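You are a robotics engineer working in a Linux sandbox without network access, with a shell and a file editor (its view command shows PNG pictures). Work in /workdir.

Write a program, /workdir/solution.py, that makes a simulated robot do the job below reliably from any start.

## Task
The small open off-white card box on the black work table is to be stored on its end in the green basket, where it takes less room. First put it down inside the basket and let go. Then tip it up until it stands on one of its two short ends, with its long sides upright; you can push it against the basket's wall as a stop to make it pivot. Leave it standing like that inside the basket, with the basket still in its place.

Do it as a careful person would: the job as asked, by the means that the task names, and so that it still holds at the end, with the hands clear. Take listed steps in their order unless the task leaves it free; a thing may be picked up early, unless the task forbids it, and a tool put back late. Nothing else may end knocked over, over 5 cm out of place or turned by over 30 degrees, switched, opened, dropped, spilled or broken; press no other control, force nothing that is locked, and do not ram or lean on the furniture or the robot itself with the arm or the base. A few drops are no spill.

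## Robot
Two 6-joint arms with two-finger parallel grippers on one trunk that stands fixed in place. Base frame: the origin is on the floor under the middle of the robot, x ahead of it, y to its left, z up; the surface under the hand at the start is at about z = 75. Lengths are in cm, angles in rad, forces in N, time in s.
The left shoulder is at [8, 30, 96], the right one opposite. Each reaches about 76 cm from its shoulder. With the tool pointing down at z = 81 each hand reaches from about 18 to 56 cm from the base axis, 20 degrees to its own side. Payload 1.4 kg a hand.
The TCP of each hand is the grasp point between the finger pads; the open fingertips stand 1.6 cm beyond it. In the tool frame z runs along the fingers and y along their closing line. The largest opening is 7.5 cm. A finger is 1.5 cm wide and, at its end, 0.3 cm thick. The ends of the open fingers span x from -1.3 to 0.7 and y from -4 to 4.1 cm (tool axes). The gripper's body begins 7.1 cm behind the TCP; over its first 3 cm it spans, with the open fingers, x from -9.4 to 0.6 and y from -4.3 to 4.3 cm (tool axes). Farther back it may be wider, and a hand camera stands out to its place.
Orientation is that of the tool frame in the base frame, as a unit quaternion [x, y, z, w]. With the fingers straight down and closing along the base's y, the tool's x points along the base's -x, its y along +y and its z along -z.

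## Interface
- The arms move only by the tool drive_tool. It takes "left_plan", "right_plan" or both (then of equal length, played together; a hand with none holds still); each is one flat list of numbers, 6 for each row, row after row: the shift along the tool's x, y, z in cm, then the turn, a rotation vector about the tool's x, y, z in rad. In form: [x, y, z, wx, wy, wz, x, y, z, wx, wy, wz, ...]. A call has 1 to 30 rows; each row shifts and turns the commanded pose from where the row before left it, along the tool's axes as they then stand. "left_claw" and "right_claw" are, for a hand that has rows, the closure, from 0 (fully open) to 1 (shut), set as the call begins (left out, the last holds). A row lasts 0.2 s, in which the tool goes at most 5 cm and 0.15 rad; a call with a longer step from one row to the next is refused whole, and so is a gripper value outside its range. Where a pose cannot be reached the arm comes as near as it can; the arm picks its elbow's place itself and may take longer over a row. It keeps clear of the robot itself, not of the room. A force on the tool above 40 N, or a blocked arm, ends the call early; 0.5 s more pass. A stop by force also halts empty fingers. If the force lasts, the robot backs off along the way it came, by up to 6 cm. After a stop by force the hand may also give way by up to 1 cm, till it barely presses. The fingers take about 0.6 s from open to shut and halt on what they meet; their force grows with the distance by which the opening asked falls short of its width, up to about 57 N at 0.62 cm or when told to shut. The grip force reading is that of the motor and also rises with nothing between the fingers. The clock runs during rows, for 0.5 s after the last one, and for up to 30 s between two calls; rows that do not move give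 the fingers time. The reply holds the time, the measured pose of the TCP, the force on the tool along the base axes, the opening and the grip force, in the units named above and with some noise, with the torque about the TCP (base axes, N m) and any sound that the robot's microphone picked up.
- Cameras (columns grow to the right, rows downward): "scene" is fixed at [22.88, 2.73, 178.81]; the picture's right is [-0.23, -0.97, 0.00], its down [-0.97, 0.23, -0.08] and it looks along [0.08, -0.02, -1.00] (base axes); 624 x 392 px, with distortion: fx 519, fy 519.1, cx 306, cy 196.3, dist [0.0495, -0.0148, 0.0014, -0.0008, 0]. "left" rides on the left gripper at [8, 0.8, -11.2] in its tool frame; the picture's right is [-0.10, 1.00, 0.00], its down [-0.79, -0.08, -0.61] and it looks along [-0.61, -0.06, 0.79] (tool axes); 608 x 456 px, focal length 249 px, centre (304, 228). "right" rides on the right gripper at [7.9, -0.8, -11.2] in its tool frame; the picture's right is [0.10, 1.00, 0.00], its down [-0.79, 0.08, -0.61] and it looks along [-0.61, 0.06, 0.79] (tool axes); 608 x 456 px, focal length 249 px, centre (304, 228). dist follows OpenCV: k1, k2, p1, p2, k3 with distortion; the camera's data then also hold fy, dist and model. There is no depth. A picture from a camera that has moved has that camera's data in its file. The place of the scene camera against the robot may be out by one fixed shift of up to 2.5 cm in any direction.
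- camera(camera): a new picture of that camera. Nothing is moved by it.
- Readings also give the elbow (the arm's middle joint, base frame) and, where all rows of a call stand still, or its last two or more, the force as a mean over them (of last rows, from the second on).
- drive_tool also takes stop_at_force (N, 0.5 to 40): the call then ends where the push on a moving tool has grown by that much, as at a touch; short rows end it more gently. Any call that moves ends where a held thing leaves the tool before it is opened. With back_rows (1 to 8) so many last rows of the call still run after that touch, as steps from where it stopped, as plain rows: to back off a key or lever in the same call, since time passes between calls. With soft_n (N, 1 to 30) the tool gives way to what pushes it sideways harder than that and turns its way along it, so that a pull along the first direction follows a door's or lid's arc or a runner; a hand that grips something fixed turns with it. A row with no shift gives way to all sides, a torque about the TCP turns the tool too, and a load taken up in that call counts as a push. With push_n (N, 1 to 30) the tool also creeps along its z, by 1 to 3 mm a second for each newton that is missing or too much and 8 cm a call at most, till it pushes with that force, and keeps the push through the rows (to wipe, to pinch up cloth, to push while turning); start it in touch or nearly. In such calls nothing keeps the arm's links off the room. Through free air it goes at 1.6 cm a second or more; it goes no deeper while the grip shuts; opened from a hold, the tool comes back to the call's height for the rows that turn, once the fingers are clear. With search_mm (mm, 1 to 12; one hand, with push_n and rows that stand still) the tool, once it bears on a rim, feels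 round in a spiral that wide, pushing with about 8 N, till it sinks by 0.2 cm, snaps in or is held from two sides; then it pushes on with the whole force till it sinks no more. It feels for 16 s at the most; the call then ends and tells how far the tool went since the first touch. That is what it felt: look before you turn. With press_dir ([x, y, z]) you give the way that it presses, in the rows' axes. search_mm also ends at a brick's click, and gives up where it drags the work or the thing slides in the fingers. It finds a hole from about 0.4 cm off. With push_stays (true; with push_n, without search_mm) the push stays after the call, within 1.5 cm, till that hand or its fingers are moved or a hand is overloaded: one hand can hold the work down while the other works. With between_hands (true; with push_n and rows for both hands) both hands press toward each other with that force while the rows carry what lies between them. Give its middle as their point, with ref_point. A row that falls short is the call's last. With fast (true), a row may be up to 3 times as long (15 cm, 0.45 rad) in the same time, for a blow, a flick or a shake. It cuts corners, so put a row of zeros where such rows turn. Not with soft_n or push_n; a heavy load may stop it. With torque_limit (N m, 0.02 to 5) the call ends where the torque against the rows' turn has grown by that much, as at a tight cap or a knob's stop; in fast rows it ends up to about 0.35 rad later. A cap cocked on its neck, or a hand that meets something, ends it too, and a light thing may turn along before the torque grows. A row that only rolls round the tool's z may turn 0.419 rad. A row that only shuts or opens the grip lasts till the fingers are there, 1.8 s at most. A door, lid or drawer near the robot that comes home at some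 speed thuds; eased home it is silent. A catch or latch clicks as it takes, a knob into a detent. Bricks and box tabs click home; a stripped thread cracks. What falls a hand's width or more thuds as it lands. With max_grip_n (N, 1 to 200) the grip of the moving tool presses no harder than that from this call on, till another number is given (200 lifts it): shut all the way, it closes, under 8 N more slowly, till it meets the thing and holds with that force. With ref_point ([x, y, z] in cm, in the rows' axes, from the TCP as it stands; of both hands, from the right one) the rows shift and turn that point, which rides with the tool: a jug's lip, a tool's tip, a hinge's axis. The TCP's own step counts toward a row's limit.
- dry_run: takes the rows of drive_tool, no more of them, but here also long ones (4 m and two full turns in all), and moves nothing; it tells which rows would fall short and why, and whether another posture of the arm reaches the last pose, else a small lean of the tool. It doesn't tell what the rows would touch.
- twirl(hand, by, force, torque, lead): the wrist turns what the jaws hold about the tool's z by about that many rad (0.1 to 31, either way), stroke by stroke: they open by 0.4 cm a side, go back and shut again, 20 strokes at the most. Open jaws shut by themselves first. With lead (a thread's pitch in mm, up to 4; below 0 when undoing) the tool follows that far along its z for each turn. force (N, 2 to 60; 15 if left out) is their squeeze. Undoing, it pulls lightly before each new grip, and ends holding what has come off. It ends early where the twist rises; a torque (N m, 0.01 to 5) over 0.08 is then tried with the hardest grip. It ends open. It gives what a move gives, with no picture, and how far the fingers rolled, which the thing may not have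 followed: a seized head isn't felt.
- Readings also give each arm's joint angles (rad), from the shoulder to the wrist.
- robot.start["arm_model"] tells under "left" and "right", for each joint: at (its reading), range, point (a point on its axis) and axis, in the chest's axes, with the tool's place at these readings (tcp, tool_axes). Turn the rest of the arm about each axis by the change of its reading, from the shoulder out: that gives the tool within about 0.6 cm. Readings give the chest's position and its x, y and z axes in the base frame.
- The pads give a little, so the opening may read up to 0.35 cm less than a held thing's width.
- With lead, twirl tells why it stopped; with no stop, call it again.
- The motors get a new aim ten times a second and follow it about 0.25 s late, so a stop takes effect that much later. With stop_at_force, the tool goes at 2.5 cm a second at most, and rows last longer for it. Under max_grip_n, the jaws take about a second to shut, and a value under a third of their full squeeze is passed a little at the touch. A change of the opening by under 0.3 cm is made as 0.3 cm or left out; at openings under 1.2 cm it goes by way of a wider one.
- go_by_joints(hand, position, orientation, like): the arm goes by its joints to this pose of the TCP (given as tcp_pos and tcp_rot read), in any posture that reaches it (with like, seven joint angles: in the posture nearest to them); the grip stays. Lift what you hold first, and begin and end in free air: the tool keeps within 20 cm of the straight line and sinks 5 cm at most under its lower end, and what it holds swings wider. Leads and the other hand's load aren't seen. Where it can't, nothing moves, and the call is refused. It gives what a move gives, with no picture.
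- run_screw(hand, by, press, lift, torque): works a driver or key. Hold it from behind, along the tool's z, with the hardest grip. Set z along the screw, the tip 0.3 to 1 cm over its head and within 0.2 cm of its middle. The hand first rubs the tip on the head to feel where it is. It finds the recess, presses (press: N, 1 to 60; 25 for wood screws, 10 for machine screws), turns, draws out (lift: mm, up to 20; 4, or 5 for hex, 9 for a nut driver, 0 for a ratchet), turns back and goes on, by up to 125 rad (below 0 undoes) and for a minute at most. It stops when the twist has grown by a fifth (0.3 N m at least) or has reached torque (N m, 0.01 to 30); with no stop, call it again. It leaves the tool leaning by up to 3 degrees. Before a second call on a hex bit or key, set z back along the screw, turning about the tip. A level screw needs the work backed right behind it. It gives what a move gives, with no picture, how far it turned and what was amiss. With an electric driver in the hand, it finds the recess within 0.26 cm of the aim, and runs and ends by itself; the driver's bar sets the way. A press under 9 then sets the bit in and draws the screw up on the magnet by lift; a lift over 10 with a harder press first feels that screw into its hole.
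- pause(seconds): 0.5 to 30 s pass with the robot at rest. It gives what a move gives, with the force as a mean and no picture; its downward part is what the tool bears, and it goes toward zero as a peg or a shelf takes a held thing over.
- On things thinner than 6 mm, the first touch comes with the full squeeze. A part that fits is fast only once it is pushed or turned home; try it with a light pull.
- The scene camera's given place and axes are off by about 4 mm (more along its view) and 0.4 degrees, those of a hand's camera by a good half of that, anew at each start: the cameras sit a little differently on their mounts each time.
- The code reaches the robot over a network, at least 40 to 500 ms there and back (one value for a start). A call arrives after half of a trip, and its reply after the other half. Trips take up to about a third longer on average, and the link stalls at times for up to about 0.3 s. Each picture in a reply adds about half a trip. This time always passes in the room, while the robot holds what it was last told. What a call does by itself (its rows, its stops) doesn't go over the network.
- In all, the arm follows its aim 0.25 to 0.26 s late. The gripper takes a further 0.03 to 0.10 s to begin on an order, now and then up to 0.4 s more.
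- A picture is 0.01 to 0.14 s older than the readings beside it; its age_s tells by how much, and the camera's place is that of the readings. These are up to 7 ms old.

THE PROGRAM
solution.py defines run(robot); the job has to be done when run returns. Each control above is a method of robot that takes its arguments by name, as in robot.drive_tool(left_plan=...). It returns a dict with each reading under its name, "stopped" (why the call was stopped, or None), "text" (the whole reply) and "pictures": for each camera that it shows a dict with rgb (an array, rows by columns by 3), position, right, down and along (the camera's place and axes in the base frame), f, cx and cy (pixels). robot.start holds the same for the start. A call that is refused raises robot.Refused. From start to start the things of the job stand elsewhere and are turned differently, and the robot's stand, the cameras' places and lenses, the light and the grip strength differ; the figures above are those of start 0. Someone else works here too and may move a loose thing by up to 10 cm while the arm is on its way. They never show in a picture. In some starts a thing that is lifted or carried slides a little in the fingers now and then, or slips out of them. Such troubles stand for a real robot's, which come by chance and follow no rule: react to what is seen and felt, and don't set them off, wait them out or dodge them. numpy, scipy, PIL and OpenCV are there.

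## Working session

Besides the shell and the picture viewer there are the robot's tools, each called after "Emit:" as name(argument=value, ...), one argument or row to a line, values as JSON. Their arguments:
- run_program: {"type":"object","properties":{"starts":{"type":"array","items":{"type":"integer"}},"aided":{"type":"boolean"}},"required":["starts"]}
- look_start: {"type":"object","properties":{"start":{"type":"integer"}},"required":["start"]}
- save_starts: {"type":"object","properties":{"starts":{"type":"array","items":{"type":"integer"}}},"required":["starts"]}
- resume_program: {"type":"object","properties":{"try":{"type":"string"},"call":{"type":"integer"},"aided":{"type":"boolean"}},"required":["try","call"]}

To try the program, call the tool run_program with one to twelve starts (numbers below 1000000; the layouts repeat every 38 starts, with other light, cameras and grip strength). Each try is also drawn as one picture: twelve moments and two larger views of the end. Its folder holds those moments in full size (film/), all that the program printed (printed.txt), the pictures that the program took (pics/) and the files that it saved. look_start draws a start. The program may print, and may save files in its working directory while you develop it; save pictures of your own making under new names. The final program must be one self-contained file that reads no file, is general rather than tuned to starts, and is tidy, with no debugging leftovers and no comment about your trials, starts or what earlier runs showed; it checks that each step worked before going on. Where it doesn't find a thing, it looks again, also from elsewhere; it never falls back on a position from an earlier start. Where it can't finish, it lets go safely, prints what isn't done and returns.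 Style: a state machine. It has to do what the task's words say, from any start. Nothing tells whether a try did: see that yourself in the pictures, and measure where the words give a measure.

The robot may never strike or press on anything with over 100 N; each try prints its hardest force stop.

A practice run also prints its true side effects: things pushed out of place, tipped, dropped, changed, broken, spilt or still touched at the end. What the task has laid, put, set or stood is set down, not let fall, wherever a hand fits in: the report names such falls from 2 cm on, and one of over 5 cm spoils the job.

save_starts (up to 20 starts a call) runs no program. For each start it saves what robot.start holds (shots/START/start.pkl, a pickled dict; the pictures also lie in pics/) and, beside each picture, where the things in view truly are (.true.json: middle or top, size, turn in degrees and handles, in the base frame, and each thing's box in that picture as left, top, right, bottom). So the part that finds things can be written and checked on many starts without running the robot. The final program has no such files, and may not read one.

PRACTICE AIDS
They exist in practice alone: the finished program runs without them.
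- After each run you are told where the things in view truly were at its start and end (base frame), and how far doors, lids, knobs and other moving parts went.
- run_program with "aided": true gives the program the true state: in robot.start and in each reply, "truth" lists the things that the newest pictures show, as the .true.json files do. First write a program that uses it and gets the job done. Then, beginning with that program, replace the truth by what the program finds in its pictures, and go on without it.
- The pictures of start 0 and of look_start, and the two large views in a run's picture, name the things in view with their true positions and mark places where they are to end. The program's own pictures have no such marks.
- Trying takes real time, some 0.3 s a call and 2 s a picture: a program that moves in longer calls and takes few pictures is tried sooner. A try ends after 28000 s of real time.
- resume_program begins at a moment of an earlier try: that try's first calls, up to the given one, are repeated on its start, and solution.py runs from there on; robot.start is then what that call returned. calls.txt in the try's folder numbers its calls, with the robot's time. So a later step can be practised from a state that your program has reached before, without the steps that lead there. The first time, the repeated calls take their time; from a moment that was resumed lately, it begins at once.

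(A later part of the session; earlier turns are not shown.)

View /workdir/pics/m0.png

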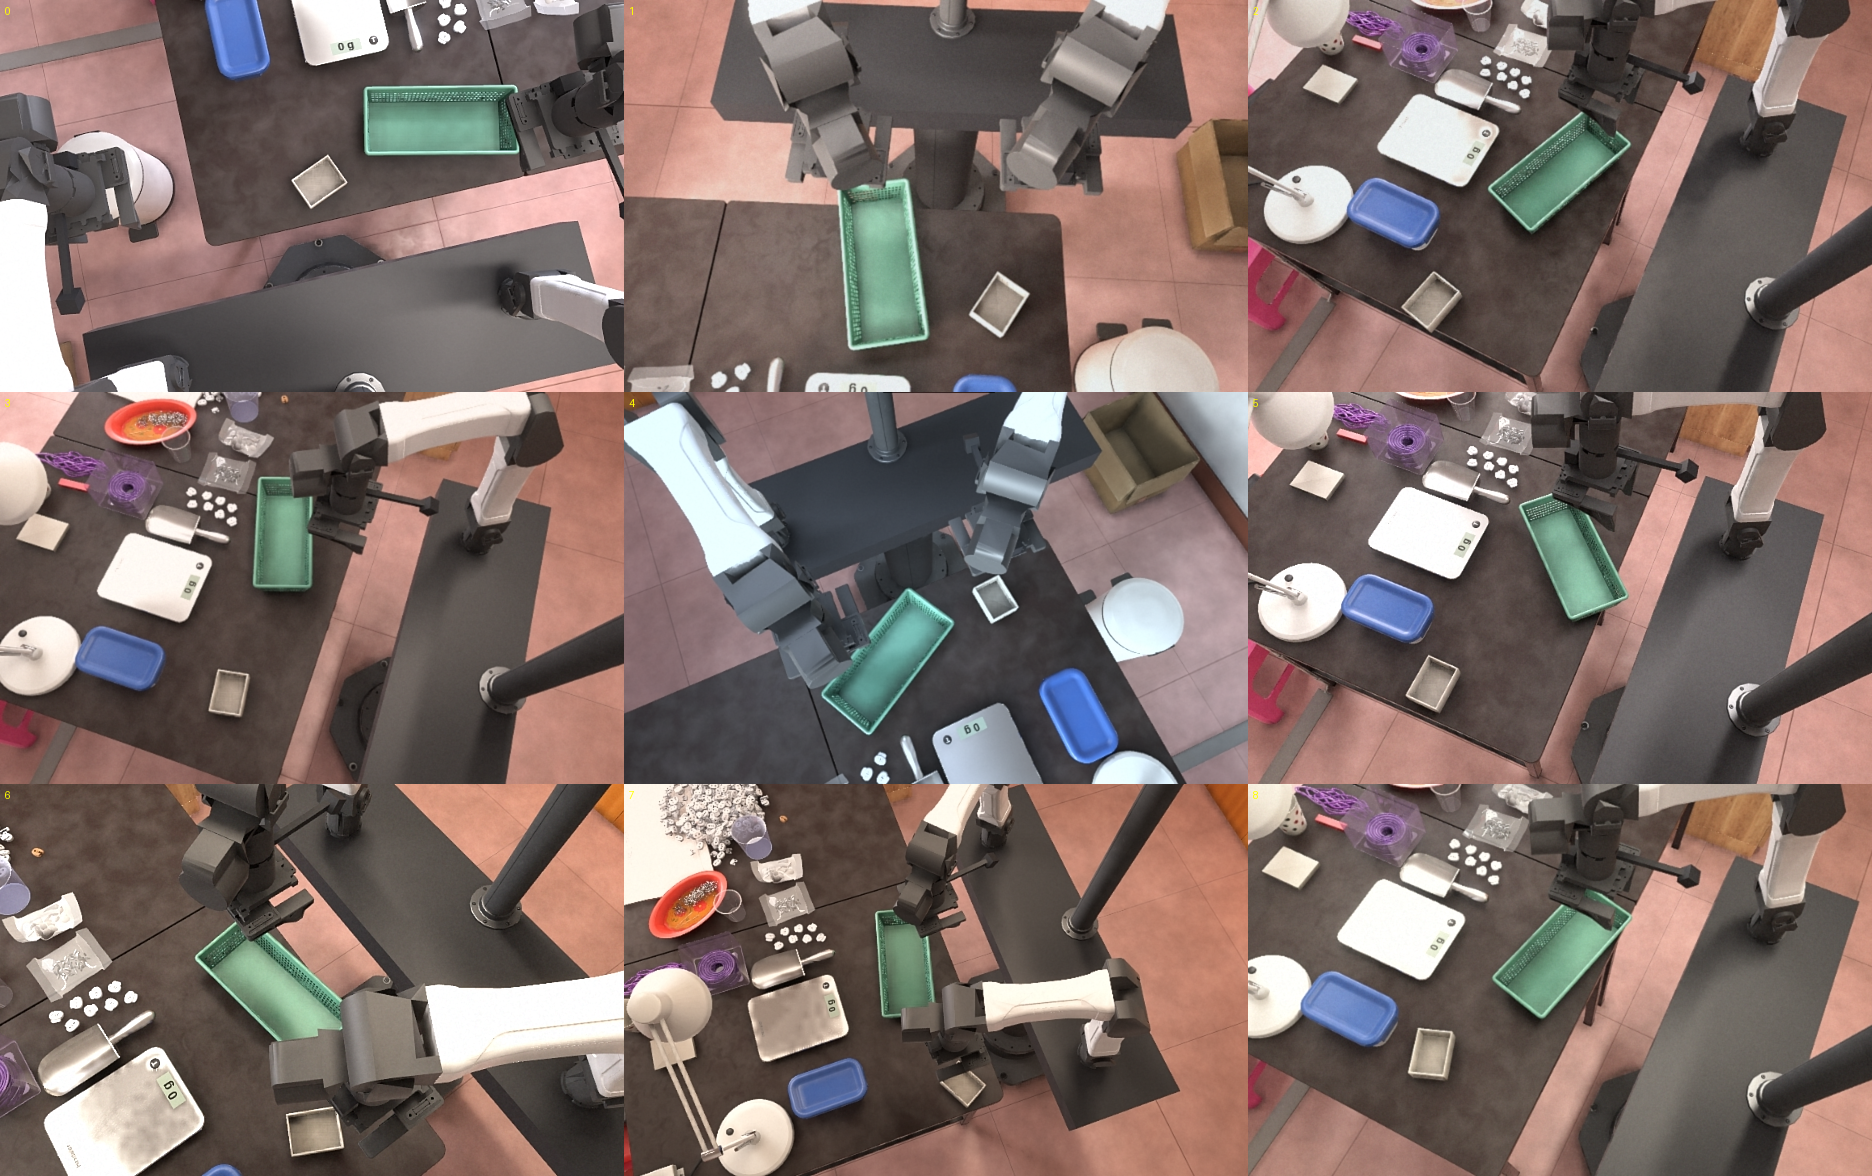

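View /workdir/pics/m1.png

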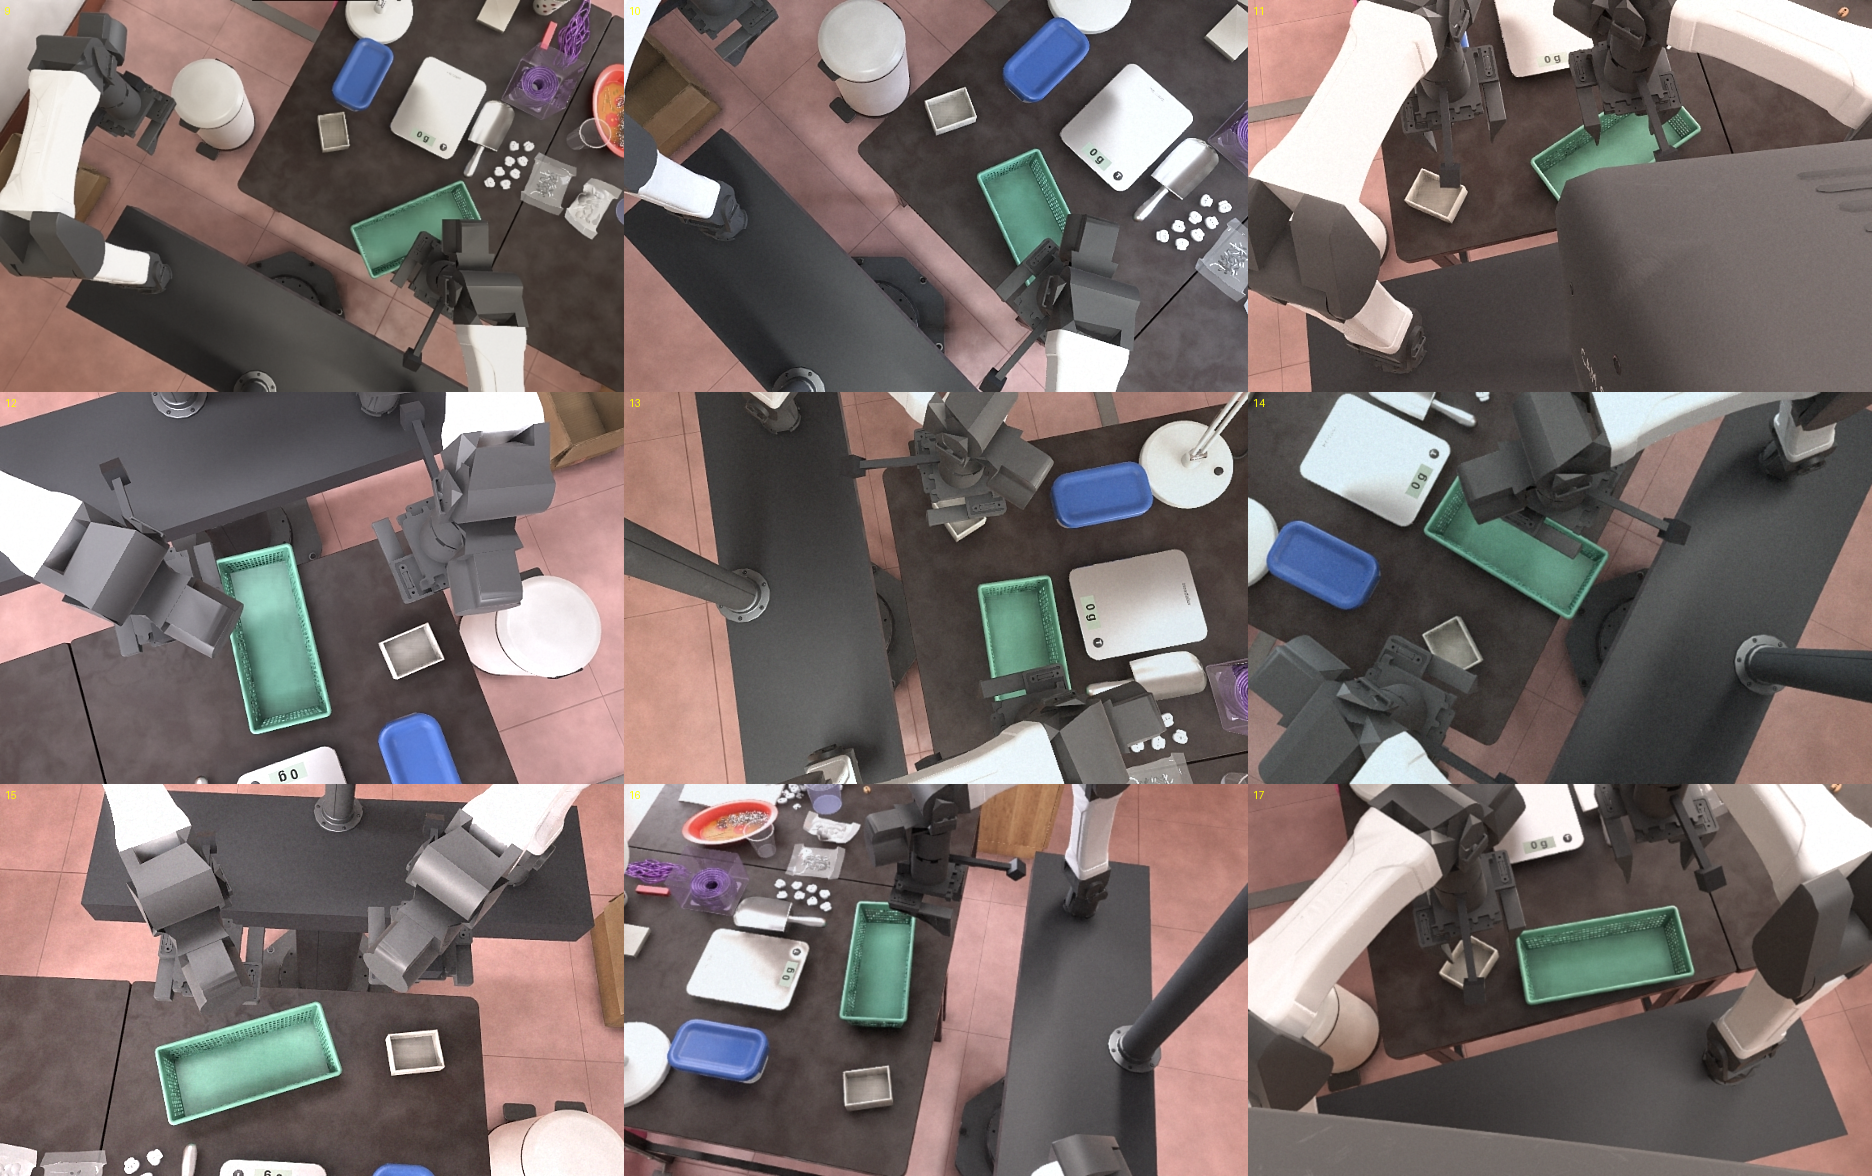

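View /workdir/pics/m2.png

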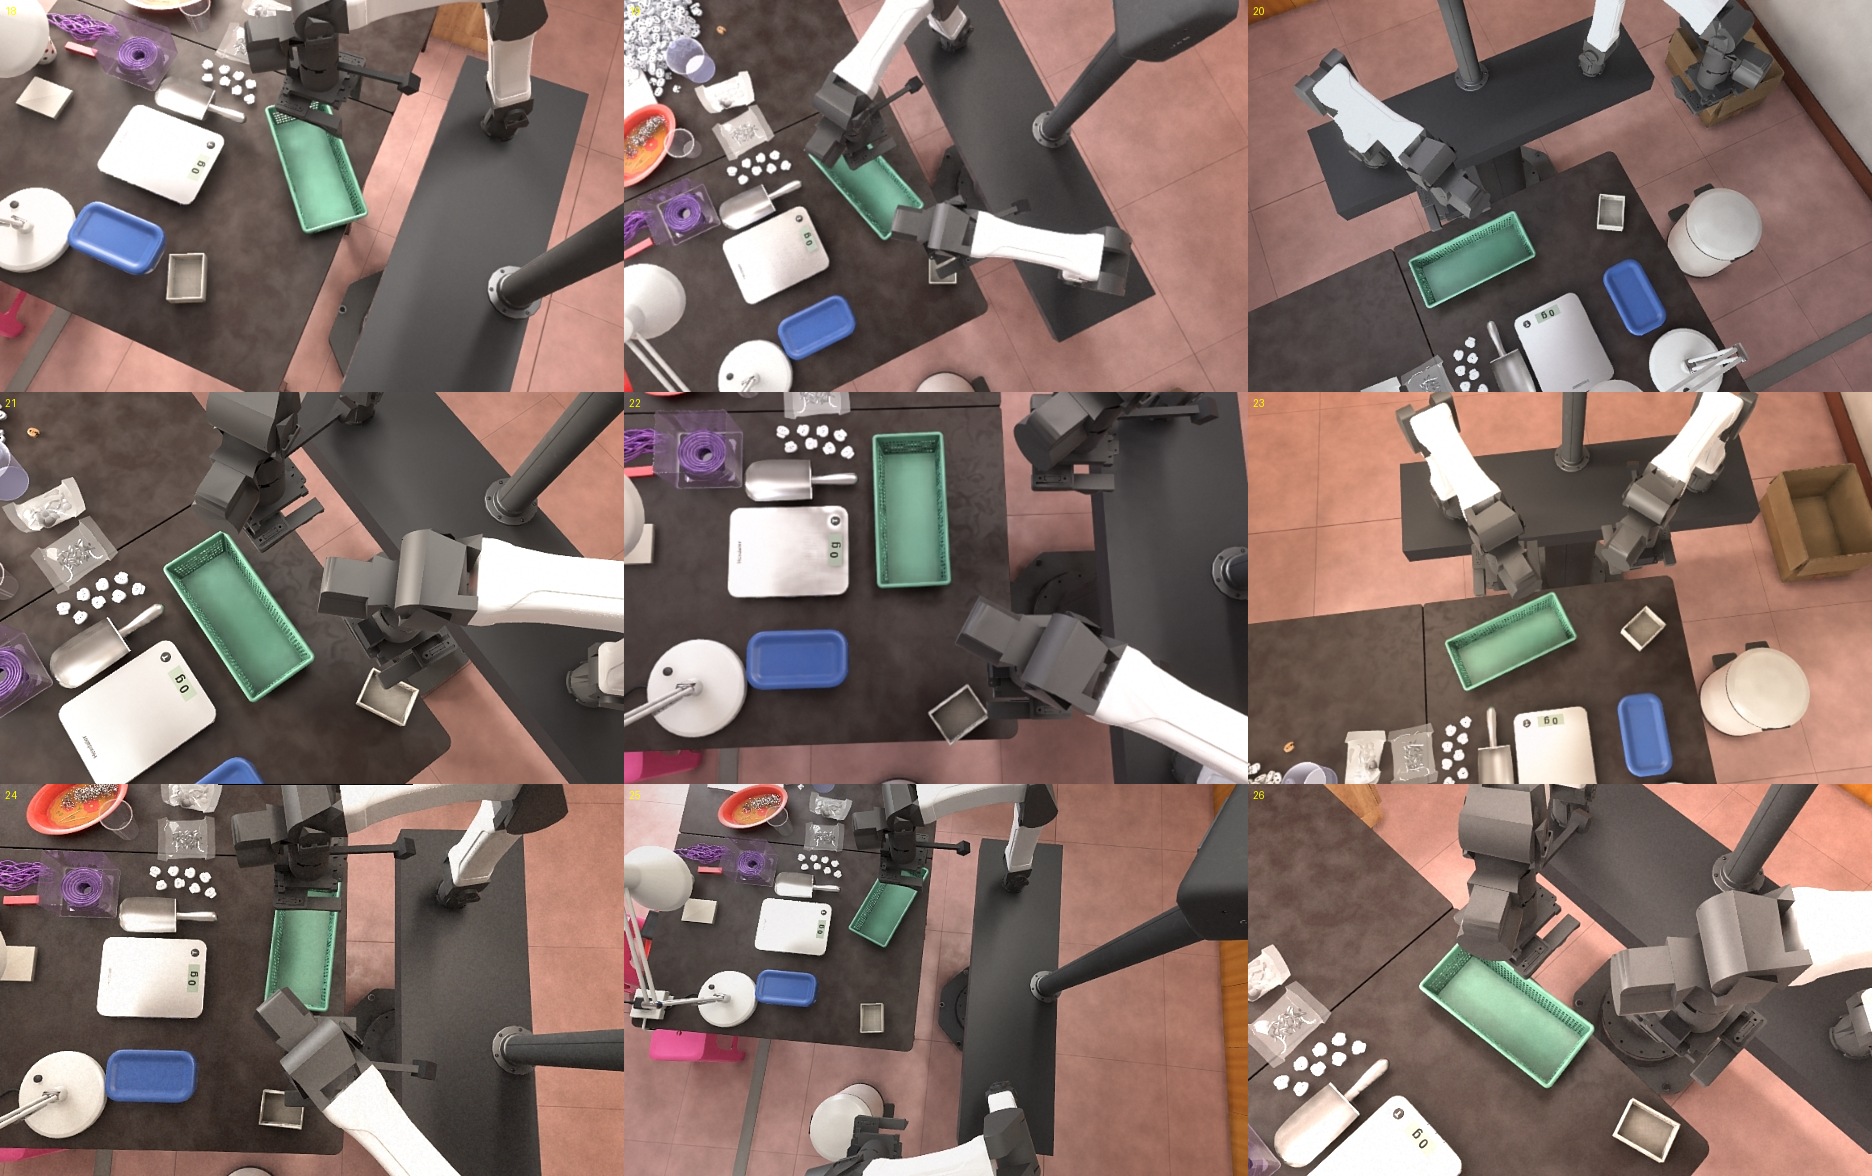

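View /workdir/pics/m3.png

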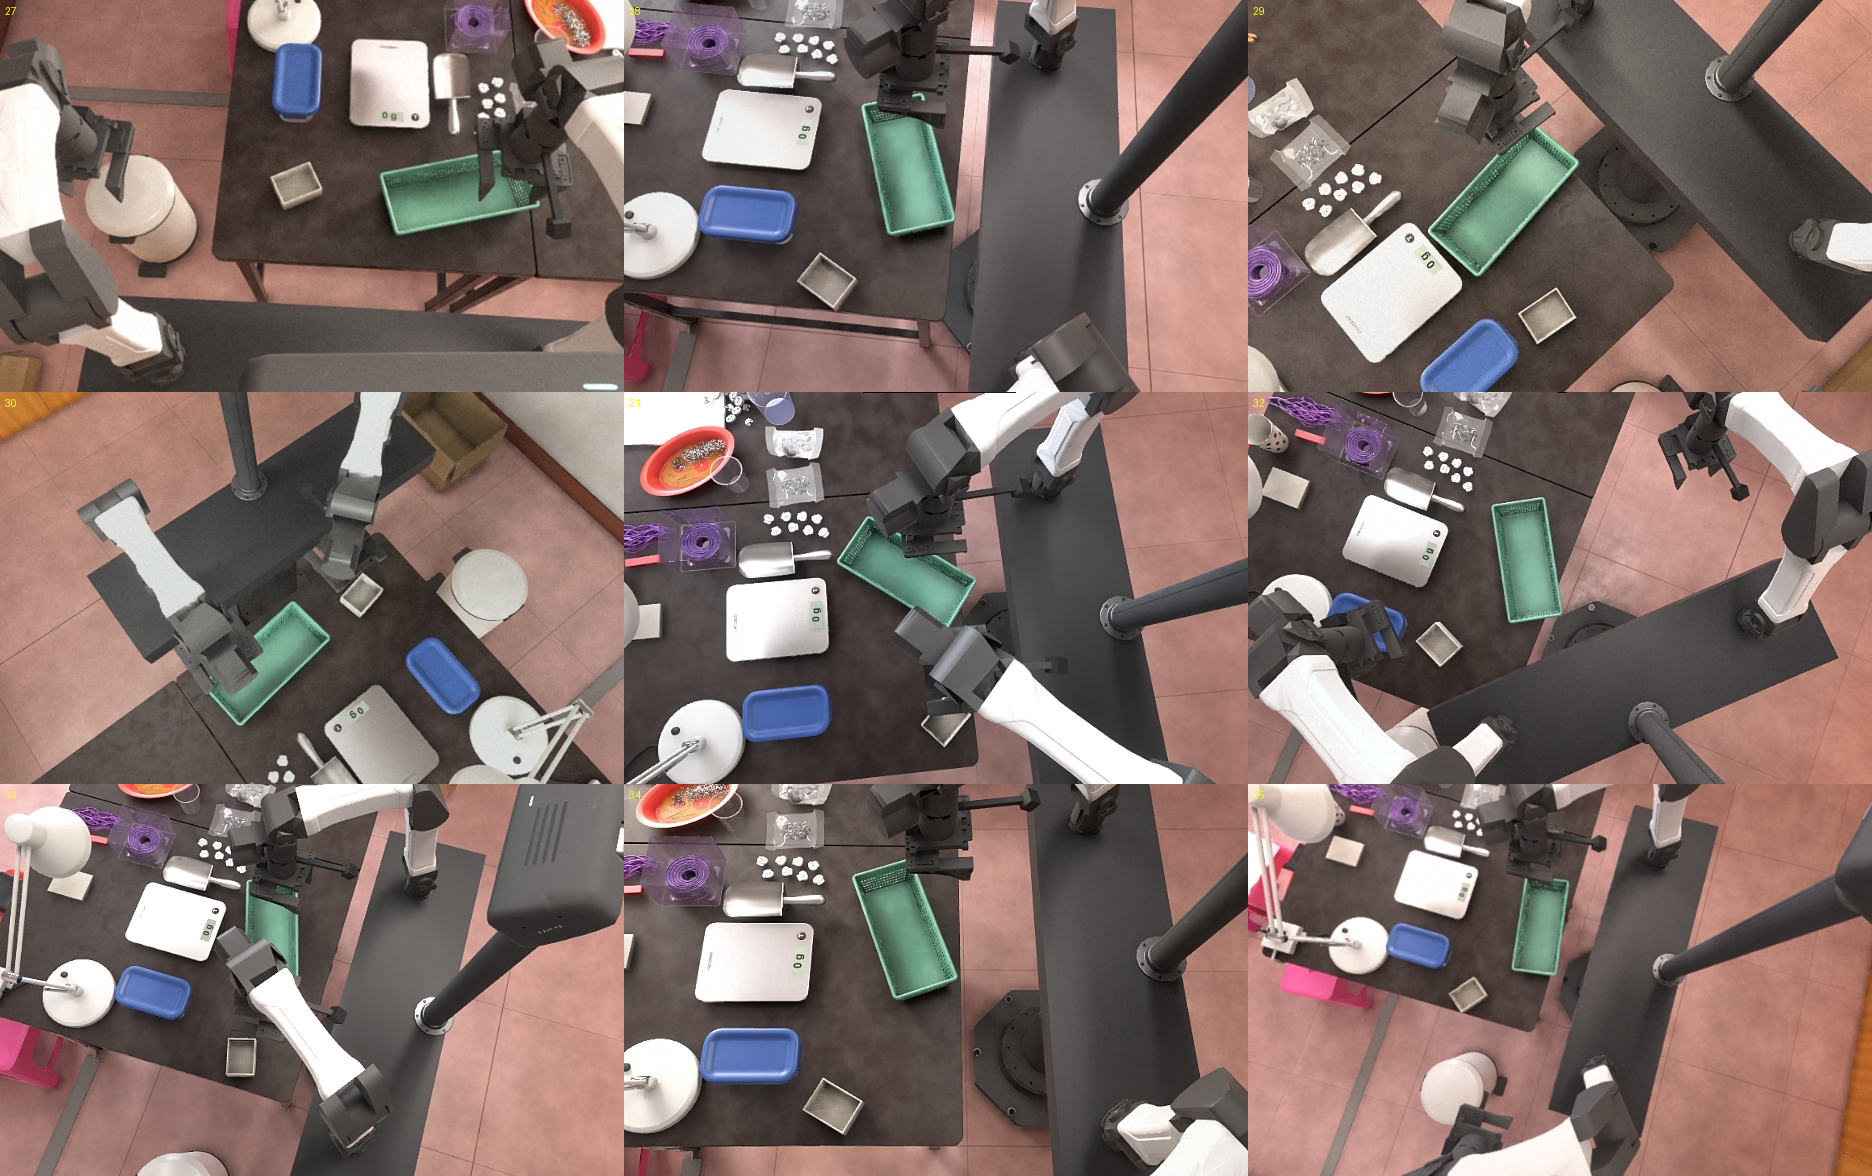

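```bash
cd /workdir; mkdir -p dev; cat > solution.py <<'E'
import numpy as np, time, pickle
from scipy.spatial.transform import Rotation as Rot
def show(tag,r):
    print('---',tag, r['t'], r['stopped'], list(r.get('pictures',{}).keys()))
    print(r['text'])
def run(robot):
    print([a for a in dir(robot) if not a.startswith('_')])
    print(robot.start.keys())
    print(robot.start.get('truth'))
    t=time.time()
    r=robot.drive_tool(right_plan=[-3,1.5,2,0,0,0]*4)
    show('move',r); print(time.time()-t, r.keys())
    r=robot.drive_tool(right_plan=[0,0,0,0,0,0]*2)
    show('zero',r)
    r=robot.drive_tool(right_plan=[0,0,2,0,0,0]*4,right_claw=0.5)
    show('down',r)
    r=robot.camera(camera='right'); show('cam',r); print(r.keys())
    r=robot.camera(camera='left'); 
    r=robot.camera(camera='scene'); 
    r=robot.dry_run(right_plan=[-30,0,0,0,0,0]); print(r)
    r=robot.pause(seconds=0.5); show('pause',r)
    r=robot.drive_tool(right_plan=[0,0,0,0,0,0]*2,right_claw=1)
    r=robot.camera(camera='right')
    r=robot.go_by_joints(hand='right',position=[35,-20,95],orientation=[0,1,0,0]); show('gbj',r)
E
```

```text
(no output)
```

Emit:
run_program(
  starts=[0],
  aided=true,
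)

```text
start 0: the program crashed; ended at 4 s after 4 calls; force stops 0; side effects: none; picture: runs/003_start0/film.png
truly, at the start (base frame, cm): small white box middle [33.5, -1.9, 76.7], turned 22.0 degrees; green basket top [39.4, -26.3, 75.4], turned 168.0 degrees; green basket middle [39.4, -26.3, 78.0], turned 168.0 degrees; cord lock button middle [55.9, -32.1, 75.4], slid to -0.0 (shut 0.0, open 0.4); finished cord lock middle [56.4, -32.6, 75.4], turned -134.0 degrees; cord lock button middle [57.3, -36.2, 75.4], slid to -0.0 (shut 0.0, open 0.4); finished cord lock middle [57.8, -35.8, 75.4], turned -51.0 degrees; finished cord lock middle [59.6, -33.4, 75.4], turned 119.0 degrees; cord lock button middle [60.2, -33.1, 75.4], slid to -0.0 (shut 0.0, open 0.4); bench scale tare button middle [58.4, -18.5, 76.9], slid to -0.0 (shut 0.0, open 0.2); finished cord lock middle [60.9, -36.8, 75.4], turned 81.0 degrees; cord lock button middle [61.5, -36.9, 75.4], slid to -0.0 (shut 0.0, open 0.4)
truly, at the end (base frame, cm): small white box middle [33.5, -1.9, 76.7], turned 22.0 degrees; green basket top [39.4, -26.3, 75.4], turned 168.0 degrees; green basket middle [39.4, -26.3, 78.0], turned 168.0 degrees; cord lock button middle [55.9, -32.1, 75.4], slid to -0.0 (shut 0.0, open 0.4); finished cord lock middle [56.4, -32.6, 75.4], turned -134.0 degrees; finished cord lock middle [57.8, -35.8, 75.4], turned -51.0 degrees; bench scale tare button middle [58.4, -18.5, 76.9], slid to -0.0 (shut 0.0, open 0.2); finished cord lock middle [59.6, -33.4, 75.4], turned 119.0 degrees; cord lock button middle [60.2, -33.1, 75.4], slid to -0.0 (shut 0.0, open 0.4); finished cord lock middle [60.9, -36.8, 75.4], turned 81.0 degrees; finished cord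 lock middle [63.5, -34.4, 75.4], turned -86.0 degrees; parts scoop middle [64.8, -26.2, 77.1], turned -180.0 degrees; finished cord lock middle [64.6, -37.1, 75.4], turned 70.0 degrees; spring stock bag middle [62.2, -44.5, 76.1]; finished cord lock middle [68.7, -37.1, 75.4], turned 153.0 degrees; bench scale middle [67.0, -13.0, 75.9], turned -90.0 degrees
truly, parts that move: cord lock button slides from 0 (shut) to 4 (open) mm: -0 at the start, -0 to -0 on the way, -0 at the end; bench scale tare button slides from 0 (shut) to 2 (open) mm: -0 at the start, -0 to -0 on the way, -0 at the end
t angles', 'left_elbow', 'right_tcp_pos', 'right_tcp_rot', 'right_wrist_force', 'right_wrist_torque', 'right_opening', 'right_grasp_force', 'right_joint angles', 'right_elbow', "right joints allow a turn about the tool's z of", 'chest position', 'chest axes', 'truth', 'pictures'])
--- zero 2.4 None []
t: 2.4
left_tcp_pos: [30.69, 29.77, 102.69]
left_tcp_rot: [0.004, 1.0, -0.004, 0.002]
left_wrist_force: [0.6, 0.4, 0.4]
left_mean force: [0.06, -0.3, 0.26]
left_wrist_torque: [0.0, 0.01, -0.01]
left_opening: 7.51
left_grasp_force: 0.2
left_joint angles: [0.005, 0.08, 0.0, 1.553, 1.501, 1.562, -0.003]
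left_elbow: [10.1, 30.01, 122.31]
right_tcp_pos: [38.45, -27.55, 94.94]
right_tcp_rot: [-0.006, 1.0, 0.004, 0.0]
right_wrist_force: [-4.3, -0.8, -1.7]
right_mean force: [-4.77, -0.69, -1.66]
right_wrist_torque: [0.03, -0.02, 0.05]
right_opening: 7.51
right_grasp_force: 0.1
right_joint angles: [0.065, 0.379, 0.0, 1.496, 1.267, 1.562, 0.052]
right_elbow: [17.7, -29.19, 120.49]
right joints allow a turn about the tool's z of: [2.094, -2.094]
chest position: [0.02, 0.01, 96.01]
chest axes: [[1.0, 0.0, 0.0], [0.0, 1.0, 0.0], [0.0, 0.0, 1.0]]
--- down 3.8 None []
t: 3.8
left_tcp_pos: [30.69, 29.77, 102.69]
left_tcp_rot: [0.004, 1.0, -0.004, 0.002]
left_wrist_force: [0.0, -0.6, 0.3]
left_wrist_torque: [0.01, 0.03, 0.01]
left_opening: 7.51
left_grasp_force: 0.0
left_joint angles: [0.005, 0.08, 0.0, 1.553, 1.501, 1.562, -0.003]
left_elbow: [10.1, 30.01, 122.31]
right_tcp_pos: [39.01, -27.46, 87.16]
right_tcp_rot: [-0.006, 1.0, 0.004, 0.006]
right_wrist_force: [0.1, 0.0, 2.0]
right_wrist_torque: [0.02, 0.06, 0.01]
right_opening: 3.8
right_grasp_force: 0.1
right_joint angles: [0.066, 0.45, 0.0, 1.705, 0.974, 1.564, 0.054]
right_elbow: [19.47, -29.09, 119.8]
right joints allow a turn about the tool's z of: [2.094, -2.094]
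chest position: [0.02, 0.01, 96.01]
chest axes: [[1.0, 0.0, 0.0], [0.0, 1.0, 0.0], [0.0, 0.0, 1.0]]
Traceback (most recent call last):
  File "solution.py", line 17, in run
    r=robot.camera(camera='right'); show('cam',r); print(r.keys())
                                    ~~~~^^^^^^^^^
  File "solution.py", line 4, in show
    print('---',tag, r['t'], r['stopped'], list(r.get('pictures',{}).keys()))
                     ~^^^^^
KeyError: 't'
```

```bash
cd /workdir; ls -R runs/003_start0 | head -40; head -c 2500 runs/003_start0/printed.txt; cat runs/003_start0/calls.txt
sed -i "s/r\['t'\], r\['stopped'\]/r.get('t'), r.get('stopped')/" solution.py
```

```text
runs/003_start0:
calls.txt
film
film.png
pics
printed.txt
solution.py

runs/003_start0/film:
00_0s.png
01_0s.png
02_0s.png
03_0s.png
04_0s.png
05_0s.png
06_4s.png
07_4s.png
08_4s.png
09_4s.png
10_4s.png
11_4s.png

runs/003_start0/pics:
000_left.json
000_left.png
000_right.json
000_right.png
000_scene.json
000_scene.png
004_right.json
004_right.png
['Refused', 'start']
dict_keys(['stopped', 'text', 't', 'left_tcp_pos', 'left_tcp_rot', 'left_wrist_force', 'left_wrist_torque', 'left_opening', 'left_grasp_force', 'left_joint angles', 'left_elbow', 'right_tcp_pos', 'right_tcp_rot', 'right_wrist_force', 'right_wrist_torque', 'right_opening', 'right_grasp_force', 'right_joint angles', 'right_elbow', 'chest position', 'chest axes', 'truth', 'pictures', 'arm_model'])
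[{'name': 'small white box', 'centre': [33.5, -1.9, 76.7], 'size': [6.5, 8.5, 3.5], 'yaw': 22.0, 'tilt': 0, 'foot_top_z': [75.0, 78.5]}, {'name': 'green basket', 'top': [39.4, -26.3, 75.4], 'size': [9.5, 25.0], 'yaw': 168.0}, {'name': 'green basket', 'centre': [39.4, -26.3, 78.0], 'size': [12.5, 28.0, 6.0], 'yaw': 168.0, 'tilt': 0, 'foot_top_z': [75.0, 81.0]}, {'name': 'cord lock button', 'centre': [55.9, -32.1, 75.4], 'moves': 'slides', 'axis': [0.71, -0.7, 0.0], 'now': -0.0, 'shut_open': [0.0, 0.4]}, {'name': 'finished cord lock', 'centre': [56.4, -32.6, 75.4], 'size': [2.4, 0.7, 1.7], 'yaw': -134.0, 'tilt': 90, 'foot_top_z': [75.0, 75.7]}, {'name': 'cord lock button', 'centre': [57.3, -36.2, 75.4], 'moves': 'slides', 'axis': [0.78, 0.62, 0.0], 'now': -0.0, 'shut_open': [0.0, 0.4]}, {'name': 'finished cord lock', 'centre': [57.8, -35.8, 75.4], 'size': [2.4, 0.7, 1.7], 'yaw': -51.0, 'tilt': 90, 'foot_top_z': [75.0, 75.7]}, {'name': 'finished cord lock', 'centre': [59.6, -33.4, 75.4], 'size': [2.4, 0.7, 1.7], 'yaw': 119.0, 'tilt': 90, 'foot_top_z': [75.0, 75.7]}, {'name': 'cord lock button', 'centre': [60.2, -33.1, 75.4], 'moves': 'slides', 'axis': [-0.87, -0.49, 0.0], 'now': -0.0, 'shut_open': [0.0, 0.4]}, {'name': 'bench scale tare button', 'centre': [58.4, -18.5, 76.9], 'handles': [[58.4, -18.5, 77.1]], 'moves': 'slides', 'axis': [0.0, 0.0, -1.0], 'now': -0.0, 'shut_open': [0.0, 0.2]}, {'name': 'finished cord lock', 'centre': [60.9, -36.8, 75.4], 'size': [2.4, 0.7, 1.7], 'yaw': 81.0, 'tilt': 90, 'foot_top_z': [75.0, 75.7]}, {'name': 'cord lock button', 'centre': [61.5, -36.9, 75.4], 'moves': 'slides', 'axis': [-0.99, 0.15, 0.0], 'now': -0.0, 'shut_open': [0.0, 0.4]}]
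--- move 1.4 None []
t: 1.4
left_tcp_pos: [30.69, 29.77, 102.69]
left_tcp_rot: [0.004, 1.0, -0.004, 0.002]
left_wrist_force: [-0.1, -0.3, -0.5]
left_wrist_torque: [-0.02, -0.01, 0.03]
left_opening: 7.51
left_grasp_force: 0.0
left_joint angles: [0.005, 0.08, 0.0, 1.553, 1.501, 1.562, -0.003]
left_elbow: [10.1, 30.01, 122.31]
right_tcp_pos: [38.44, -27.55, 94.93]
right_tcp_rot: [-01 1.4 s drive_tool
2 2.4 s drive_tool
3 3.8 s drive_tool
4 3.9 s camera
```

Emit:
run_program(
  starts=[0],
  aided=true,
)

```text
start 0: the program ran to its end; ended at 8 s after 11 calls; force stops 0; side effects: none; picture: runs/004_start0/film.png
truly, at the start (base frame, cm): small white box middle [33.5, -1.9, 76.7], turned 22.0 degrees; green basket top [39.4, -26.3, 75.4], turned 168.0 degrees; green basket middle [39.4, -26.3, 78.0], turned 168.0 degrees; cord lock button middle [55.9, -32.1, 75.4], slid to -0.0 (shut 0.0, open 0.4); finished cord lock middle [56.4, -32.6, 75.4], turned -134.0 degrees; cord lock button middle [57.3, -36.2, 75.4], slid to -0.0 (shut 0.0, open 0.4); finished cord lock middle [57.8, -35.8, 75.4], turned -51.0 degrees; finished cord lock middle [59.6, -33.4, 75.4], turned 119.0 degrees; cord lock button middle [60.2, -33.1, 75.4], slid to -0.0 (shut 0.0, open 0.4); bench scale tare button middle [58.4, -18.5, 76.9], slid to -0.0 (shut 0.0, open 0.2); finished cord lock middle [60.9, -36.8, 75.4], turned 81.0 degrees; cord lock button middle [61.5, -36.9, 75.4], slid to -0.0 (shut 0.0, open 0.4)
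truly, at the end (base frame, cm): small white box middle [33.5, -1.9, 76.7], turned 22.0 degrees; green basket top [39.4, -26.3, 75.4], turned 168.0 degrees; green basket middle [39.4, -26.3, 78.0], turned 168.0 degrees; bench scale tare button middle [58.4, -18.5, 76.9], slid to -0.0 (shut 0.0, open 0.2); cord lock button middle [55.9, -32.1, 75.4], slid to -0.0 (shut 0.0, open 0.4); finished cord lock middle [56.4, -32.6, 75.4], turned -134.0 degrees; cord lock button middle [57.3, -36.2, 75.4], slid to -0.0 (shut 0.0, open 0.4); finished cord lock middle [57.8, -35.8, 75.4], turned -51.0 degrees; finished cord lock middle [59.6, -33.4, 75.4], turned 119.0 degrees; parts scoop middle [64.8, -26.2, 77.1], turned -180.0 degrees; finished cord lock middle [60.9, -36.8, 75.4], turned 81.0 degrees; cord lock button middle [62.8, -34.4, 75.4], slid to -0.0 (shut 0.0, open 0.4); cord lock button middle [61.5, -36.9, 75.4], slid to -0.0 (shut 0.0, open 0.4); finished cord lock middle [63.5, -34.4, 75.4], turned -86.0 degrees; bench scale middle [67.0, -13.0, 75.9], turned -90.0 degrees; finished cord lock middle [64.6, -37.1, 75.4], turned 70.0 degrees
truly, parts that move: cord lock button slides from 0 (shut) to 4 (open) mm: -0 at the start, -0 to -0 on the way, -0 at the end; bench scale tare button slides from 0 (shut) to 2 (open) mm: -0 at the start, -0 to -0 on the way, -0 at the end
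.7], 'yaw': 81.0, 'tilt': 90, 'foot_top_z': [75.0, 75.7]}, {'name': 'finished cord lock', 'centre': [63.5, -34.4, 75.4], 'size': [2.4, 0.7, 1.7], 'yaw': -86.0, 'tilt': 90, 'foot_top_z': [75.0, 75.7]}, {'name': 'parts scoop', 'centre': [64.8, -26.2, 77.1], 'size': [21.9, 7.5, 4.1], 'yaw': -180.0, 'tilt': 0, 'foot_top_z': [75.0, 79.1], 'handles': [[58.3, -26.3, 77.5]]}, {'name': 'finished cord lock', 'centre': [64.6, -37.1, 75.4], 'size': [2.4, 0.7, 1.7], 'yaw': 70.0, 'tilt': 90, 'foot_top_z': [75.0, 75.7]}, {'name': 'spring stock bag', 'centre': [62.2, -44.5, 76.1], 'corners': [[55.6, -40.3, 76.5], [56.2, -49.6, 76.5], [68.8, -48.7, 76.5], [68.1, -39.3, 76.5]], 'top_z': 77.2}, {'name': 'finished cord lock', 'centre': [68.7, -37.1, 75.4], 'size': [2.4, 0.7, 1.7], 'yaw': 153.0, 'tilt': 90, 'foot_top_z': [75.0, 75.7]}, {'name': 'bench scale', 'centre': [67.0, -13.0, 75.9], 'size': [17.0, 22.0, 1.8], 'yaw': -90.0, 'tilt': 0, 'foot_top_z': [75.0, 76.8]}], 'pictures': {}}
--- pause 5.3 None []
t: 5.3
left_tcp_pos: [30.69, 29.77, 102.69]
left_tcp_rot: [0.004, 1.0, -0.004, 0.002]
left_wrist_force: [0.1, 0.4, 0.5]
left_mean force: [0.08, -0.31, 0.07]
left_wrist_torque: [-0.01, 0.03, -0.02]
left_opening: 7.51
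left_grasp_force: 0.0
left_joint angles: [0.005, 0.08, 0.0, 1.553, 1.501, 1.562, -0.003]
left_elbow: [10.1, 30.01, 122.31]
right_tcp_pos: [38.94, -27.45, 87.16]
right_tcp_rot: [-0.003, 1.0, 0.004, 0.006]
right_wrist_force: [0.4, -0.3, 1.5]
right_mean force: [0.47, -0.06, 1.55]
right_wrist_torque: [0.04, 0.03, 0.05]
right_opening: 3.8
right_grasp_force: 0.0
right_joint angles: [0.066, 0.447, 0.0, 1.71, 0.97, 1.566, 0.059]
right_elbow: [19.37, -29.09, 119.8]
chest position: [0.02, 0.01, 96.01]
chest axes: [[1.0, 0.0, 0.0], [0.0, 1.0, 0.0], [0.0, 0.0, 1.0]]
--- gbj 7.6 None []
t: 7.6
left_tcp_pos: [30.69, 29.74, 102.69]
left_tcp_rot: [0.005, 1.0, -0.004, 0.002]
left_wrist_force: [-0.7, 0.7, -0.8]
left_wrist_torque: [0.01, 0.0, 0.02]
left_opening: 7.51
left_grasp_force: 0.0
left_joint angles: [0.005, 0.08, 0.0, 1.553, 1.501, 1.562, -0.003]
left_elbow: [10.1, 30.01, 122.31]
right_tcp_pos: [35.02, -19.97, 94.72]
right_tcp_rot: [-0.003, 1.0, 0.003, -0.001]
right_wrist_force: [-0.1, -1.2, -0.8]
right_wrist_torque: [0.05, 0.0, 0.08]
right_opening: 0.0
right_grasp_force: 42.9
right_joint angles: [0.29, 0.3, 0.0, 1.609, 1.234, 1.566, 0.283]
right_elbow: [15.4, -27.2, 121.2]
chest position: [0.02, 0.01, 96.01]
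chest axes: [[1.0, 0.0, 0.0], [0.0, 1.0, 0.0], [0.0, 0.0, 1.0]]
```

```bash
cd /workdir; ls runs/004_start0/pics; grep -n "^--- cam" -A3 runs/004_start0/printed.txt | cut -c1-300; grep -n "^{'" runs/004_start0/printed.txt | cut -c1-500; cat runs/004_start0/calls.txt
python3 -c "
from PIL import Image
import glob
f=sorted(glob.glob('runs/004_start0/pics/*_right.png'))[1:]
M=Image.new('RGB',(608*2*3//2,456*3//2))
for i,x in enumerate(f): M.paste(Image.open(x).resize((912,684),Image.LANCZOS),(912*i,0))
M.save('pics/a.png')"
```

```text
000_left.json
000_left.png
000_right.json
000_right.png
000_scene.json
000_scene.png
004_right.json
004_right.png
005_left.json
005_left.png
006_scene.json
006_scene.png
010_right.json
010_right.png
70:--- cam None None ['right']
71-taken
72-dict_keys(['stopped', 'text', 'taken', 'truth', 'pictures'])
73-{'stopped': None, 'text': 'right hand would fall short: row 1 (row 1: joint 4 at its end (1 is at the shoulder); short by 15.9 cm and 0.0 rad; no clear posture reaches the last pose from here)', 'right hand would fall short': 'row 1 (row 1: joint 4 at its end (1 is at the shoulder); short by 15.9
73:{'stopped': None, 'text': 'right hand would fall short: row 1 (row 1: joint 4 at its end (1 is at the shoulder); short by 15.9 cm and 0.0 rad; no clear posture reaches the last pose from here)', 'right hand would fall short': 'row 1 (row 1: joint 4 at its end (1 is at the shoulder); short by 15.9 cm and 0.0 rad; no clear posture reaches the last pose from here)', 'truth': [{'name': 'small white box', 'centre': [33.5, -1.9, 76.7], 'size': [6.5, 8.5, 3.5], 'yaw': 22.0, 'tilt': 0, 'foot_top_z': 
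1 1.4 s drive_tool
2 2.4 s drive_tool
3 3.8 s drive_tool
4 3.9 s camera
5 4.0 s camera
6 4.1 s camera
7 4.2 s dry_run
8 5.3 s pause
9 6.5 s drive_tool
10 6.6 s camera
11 7.6 s go_by_joints
```

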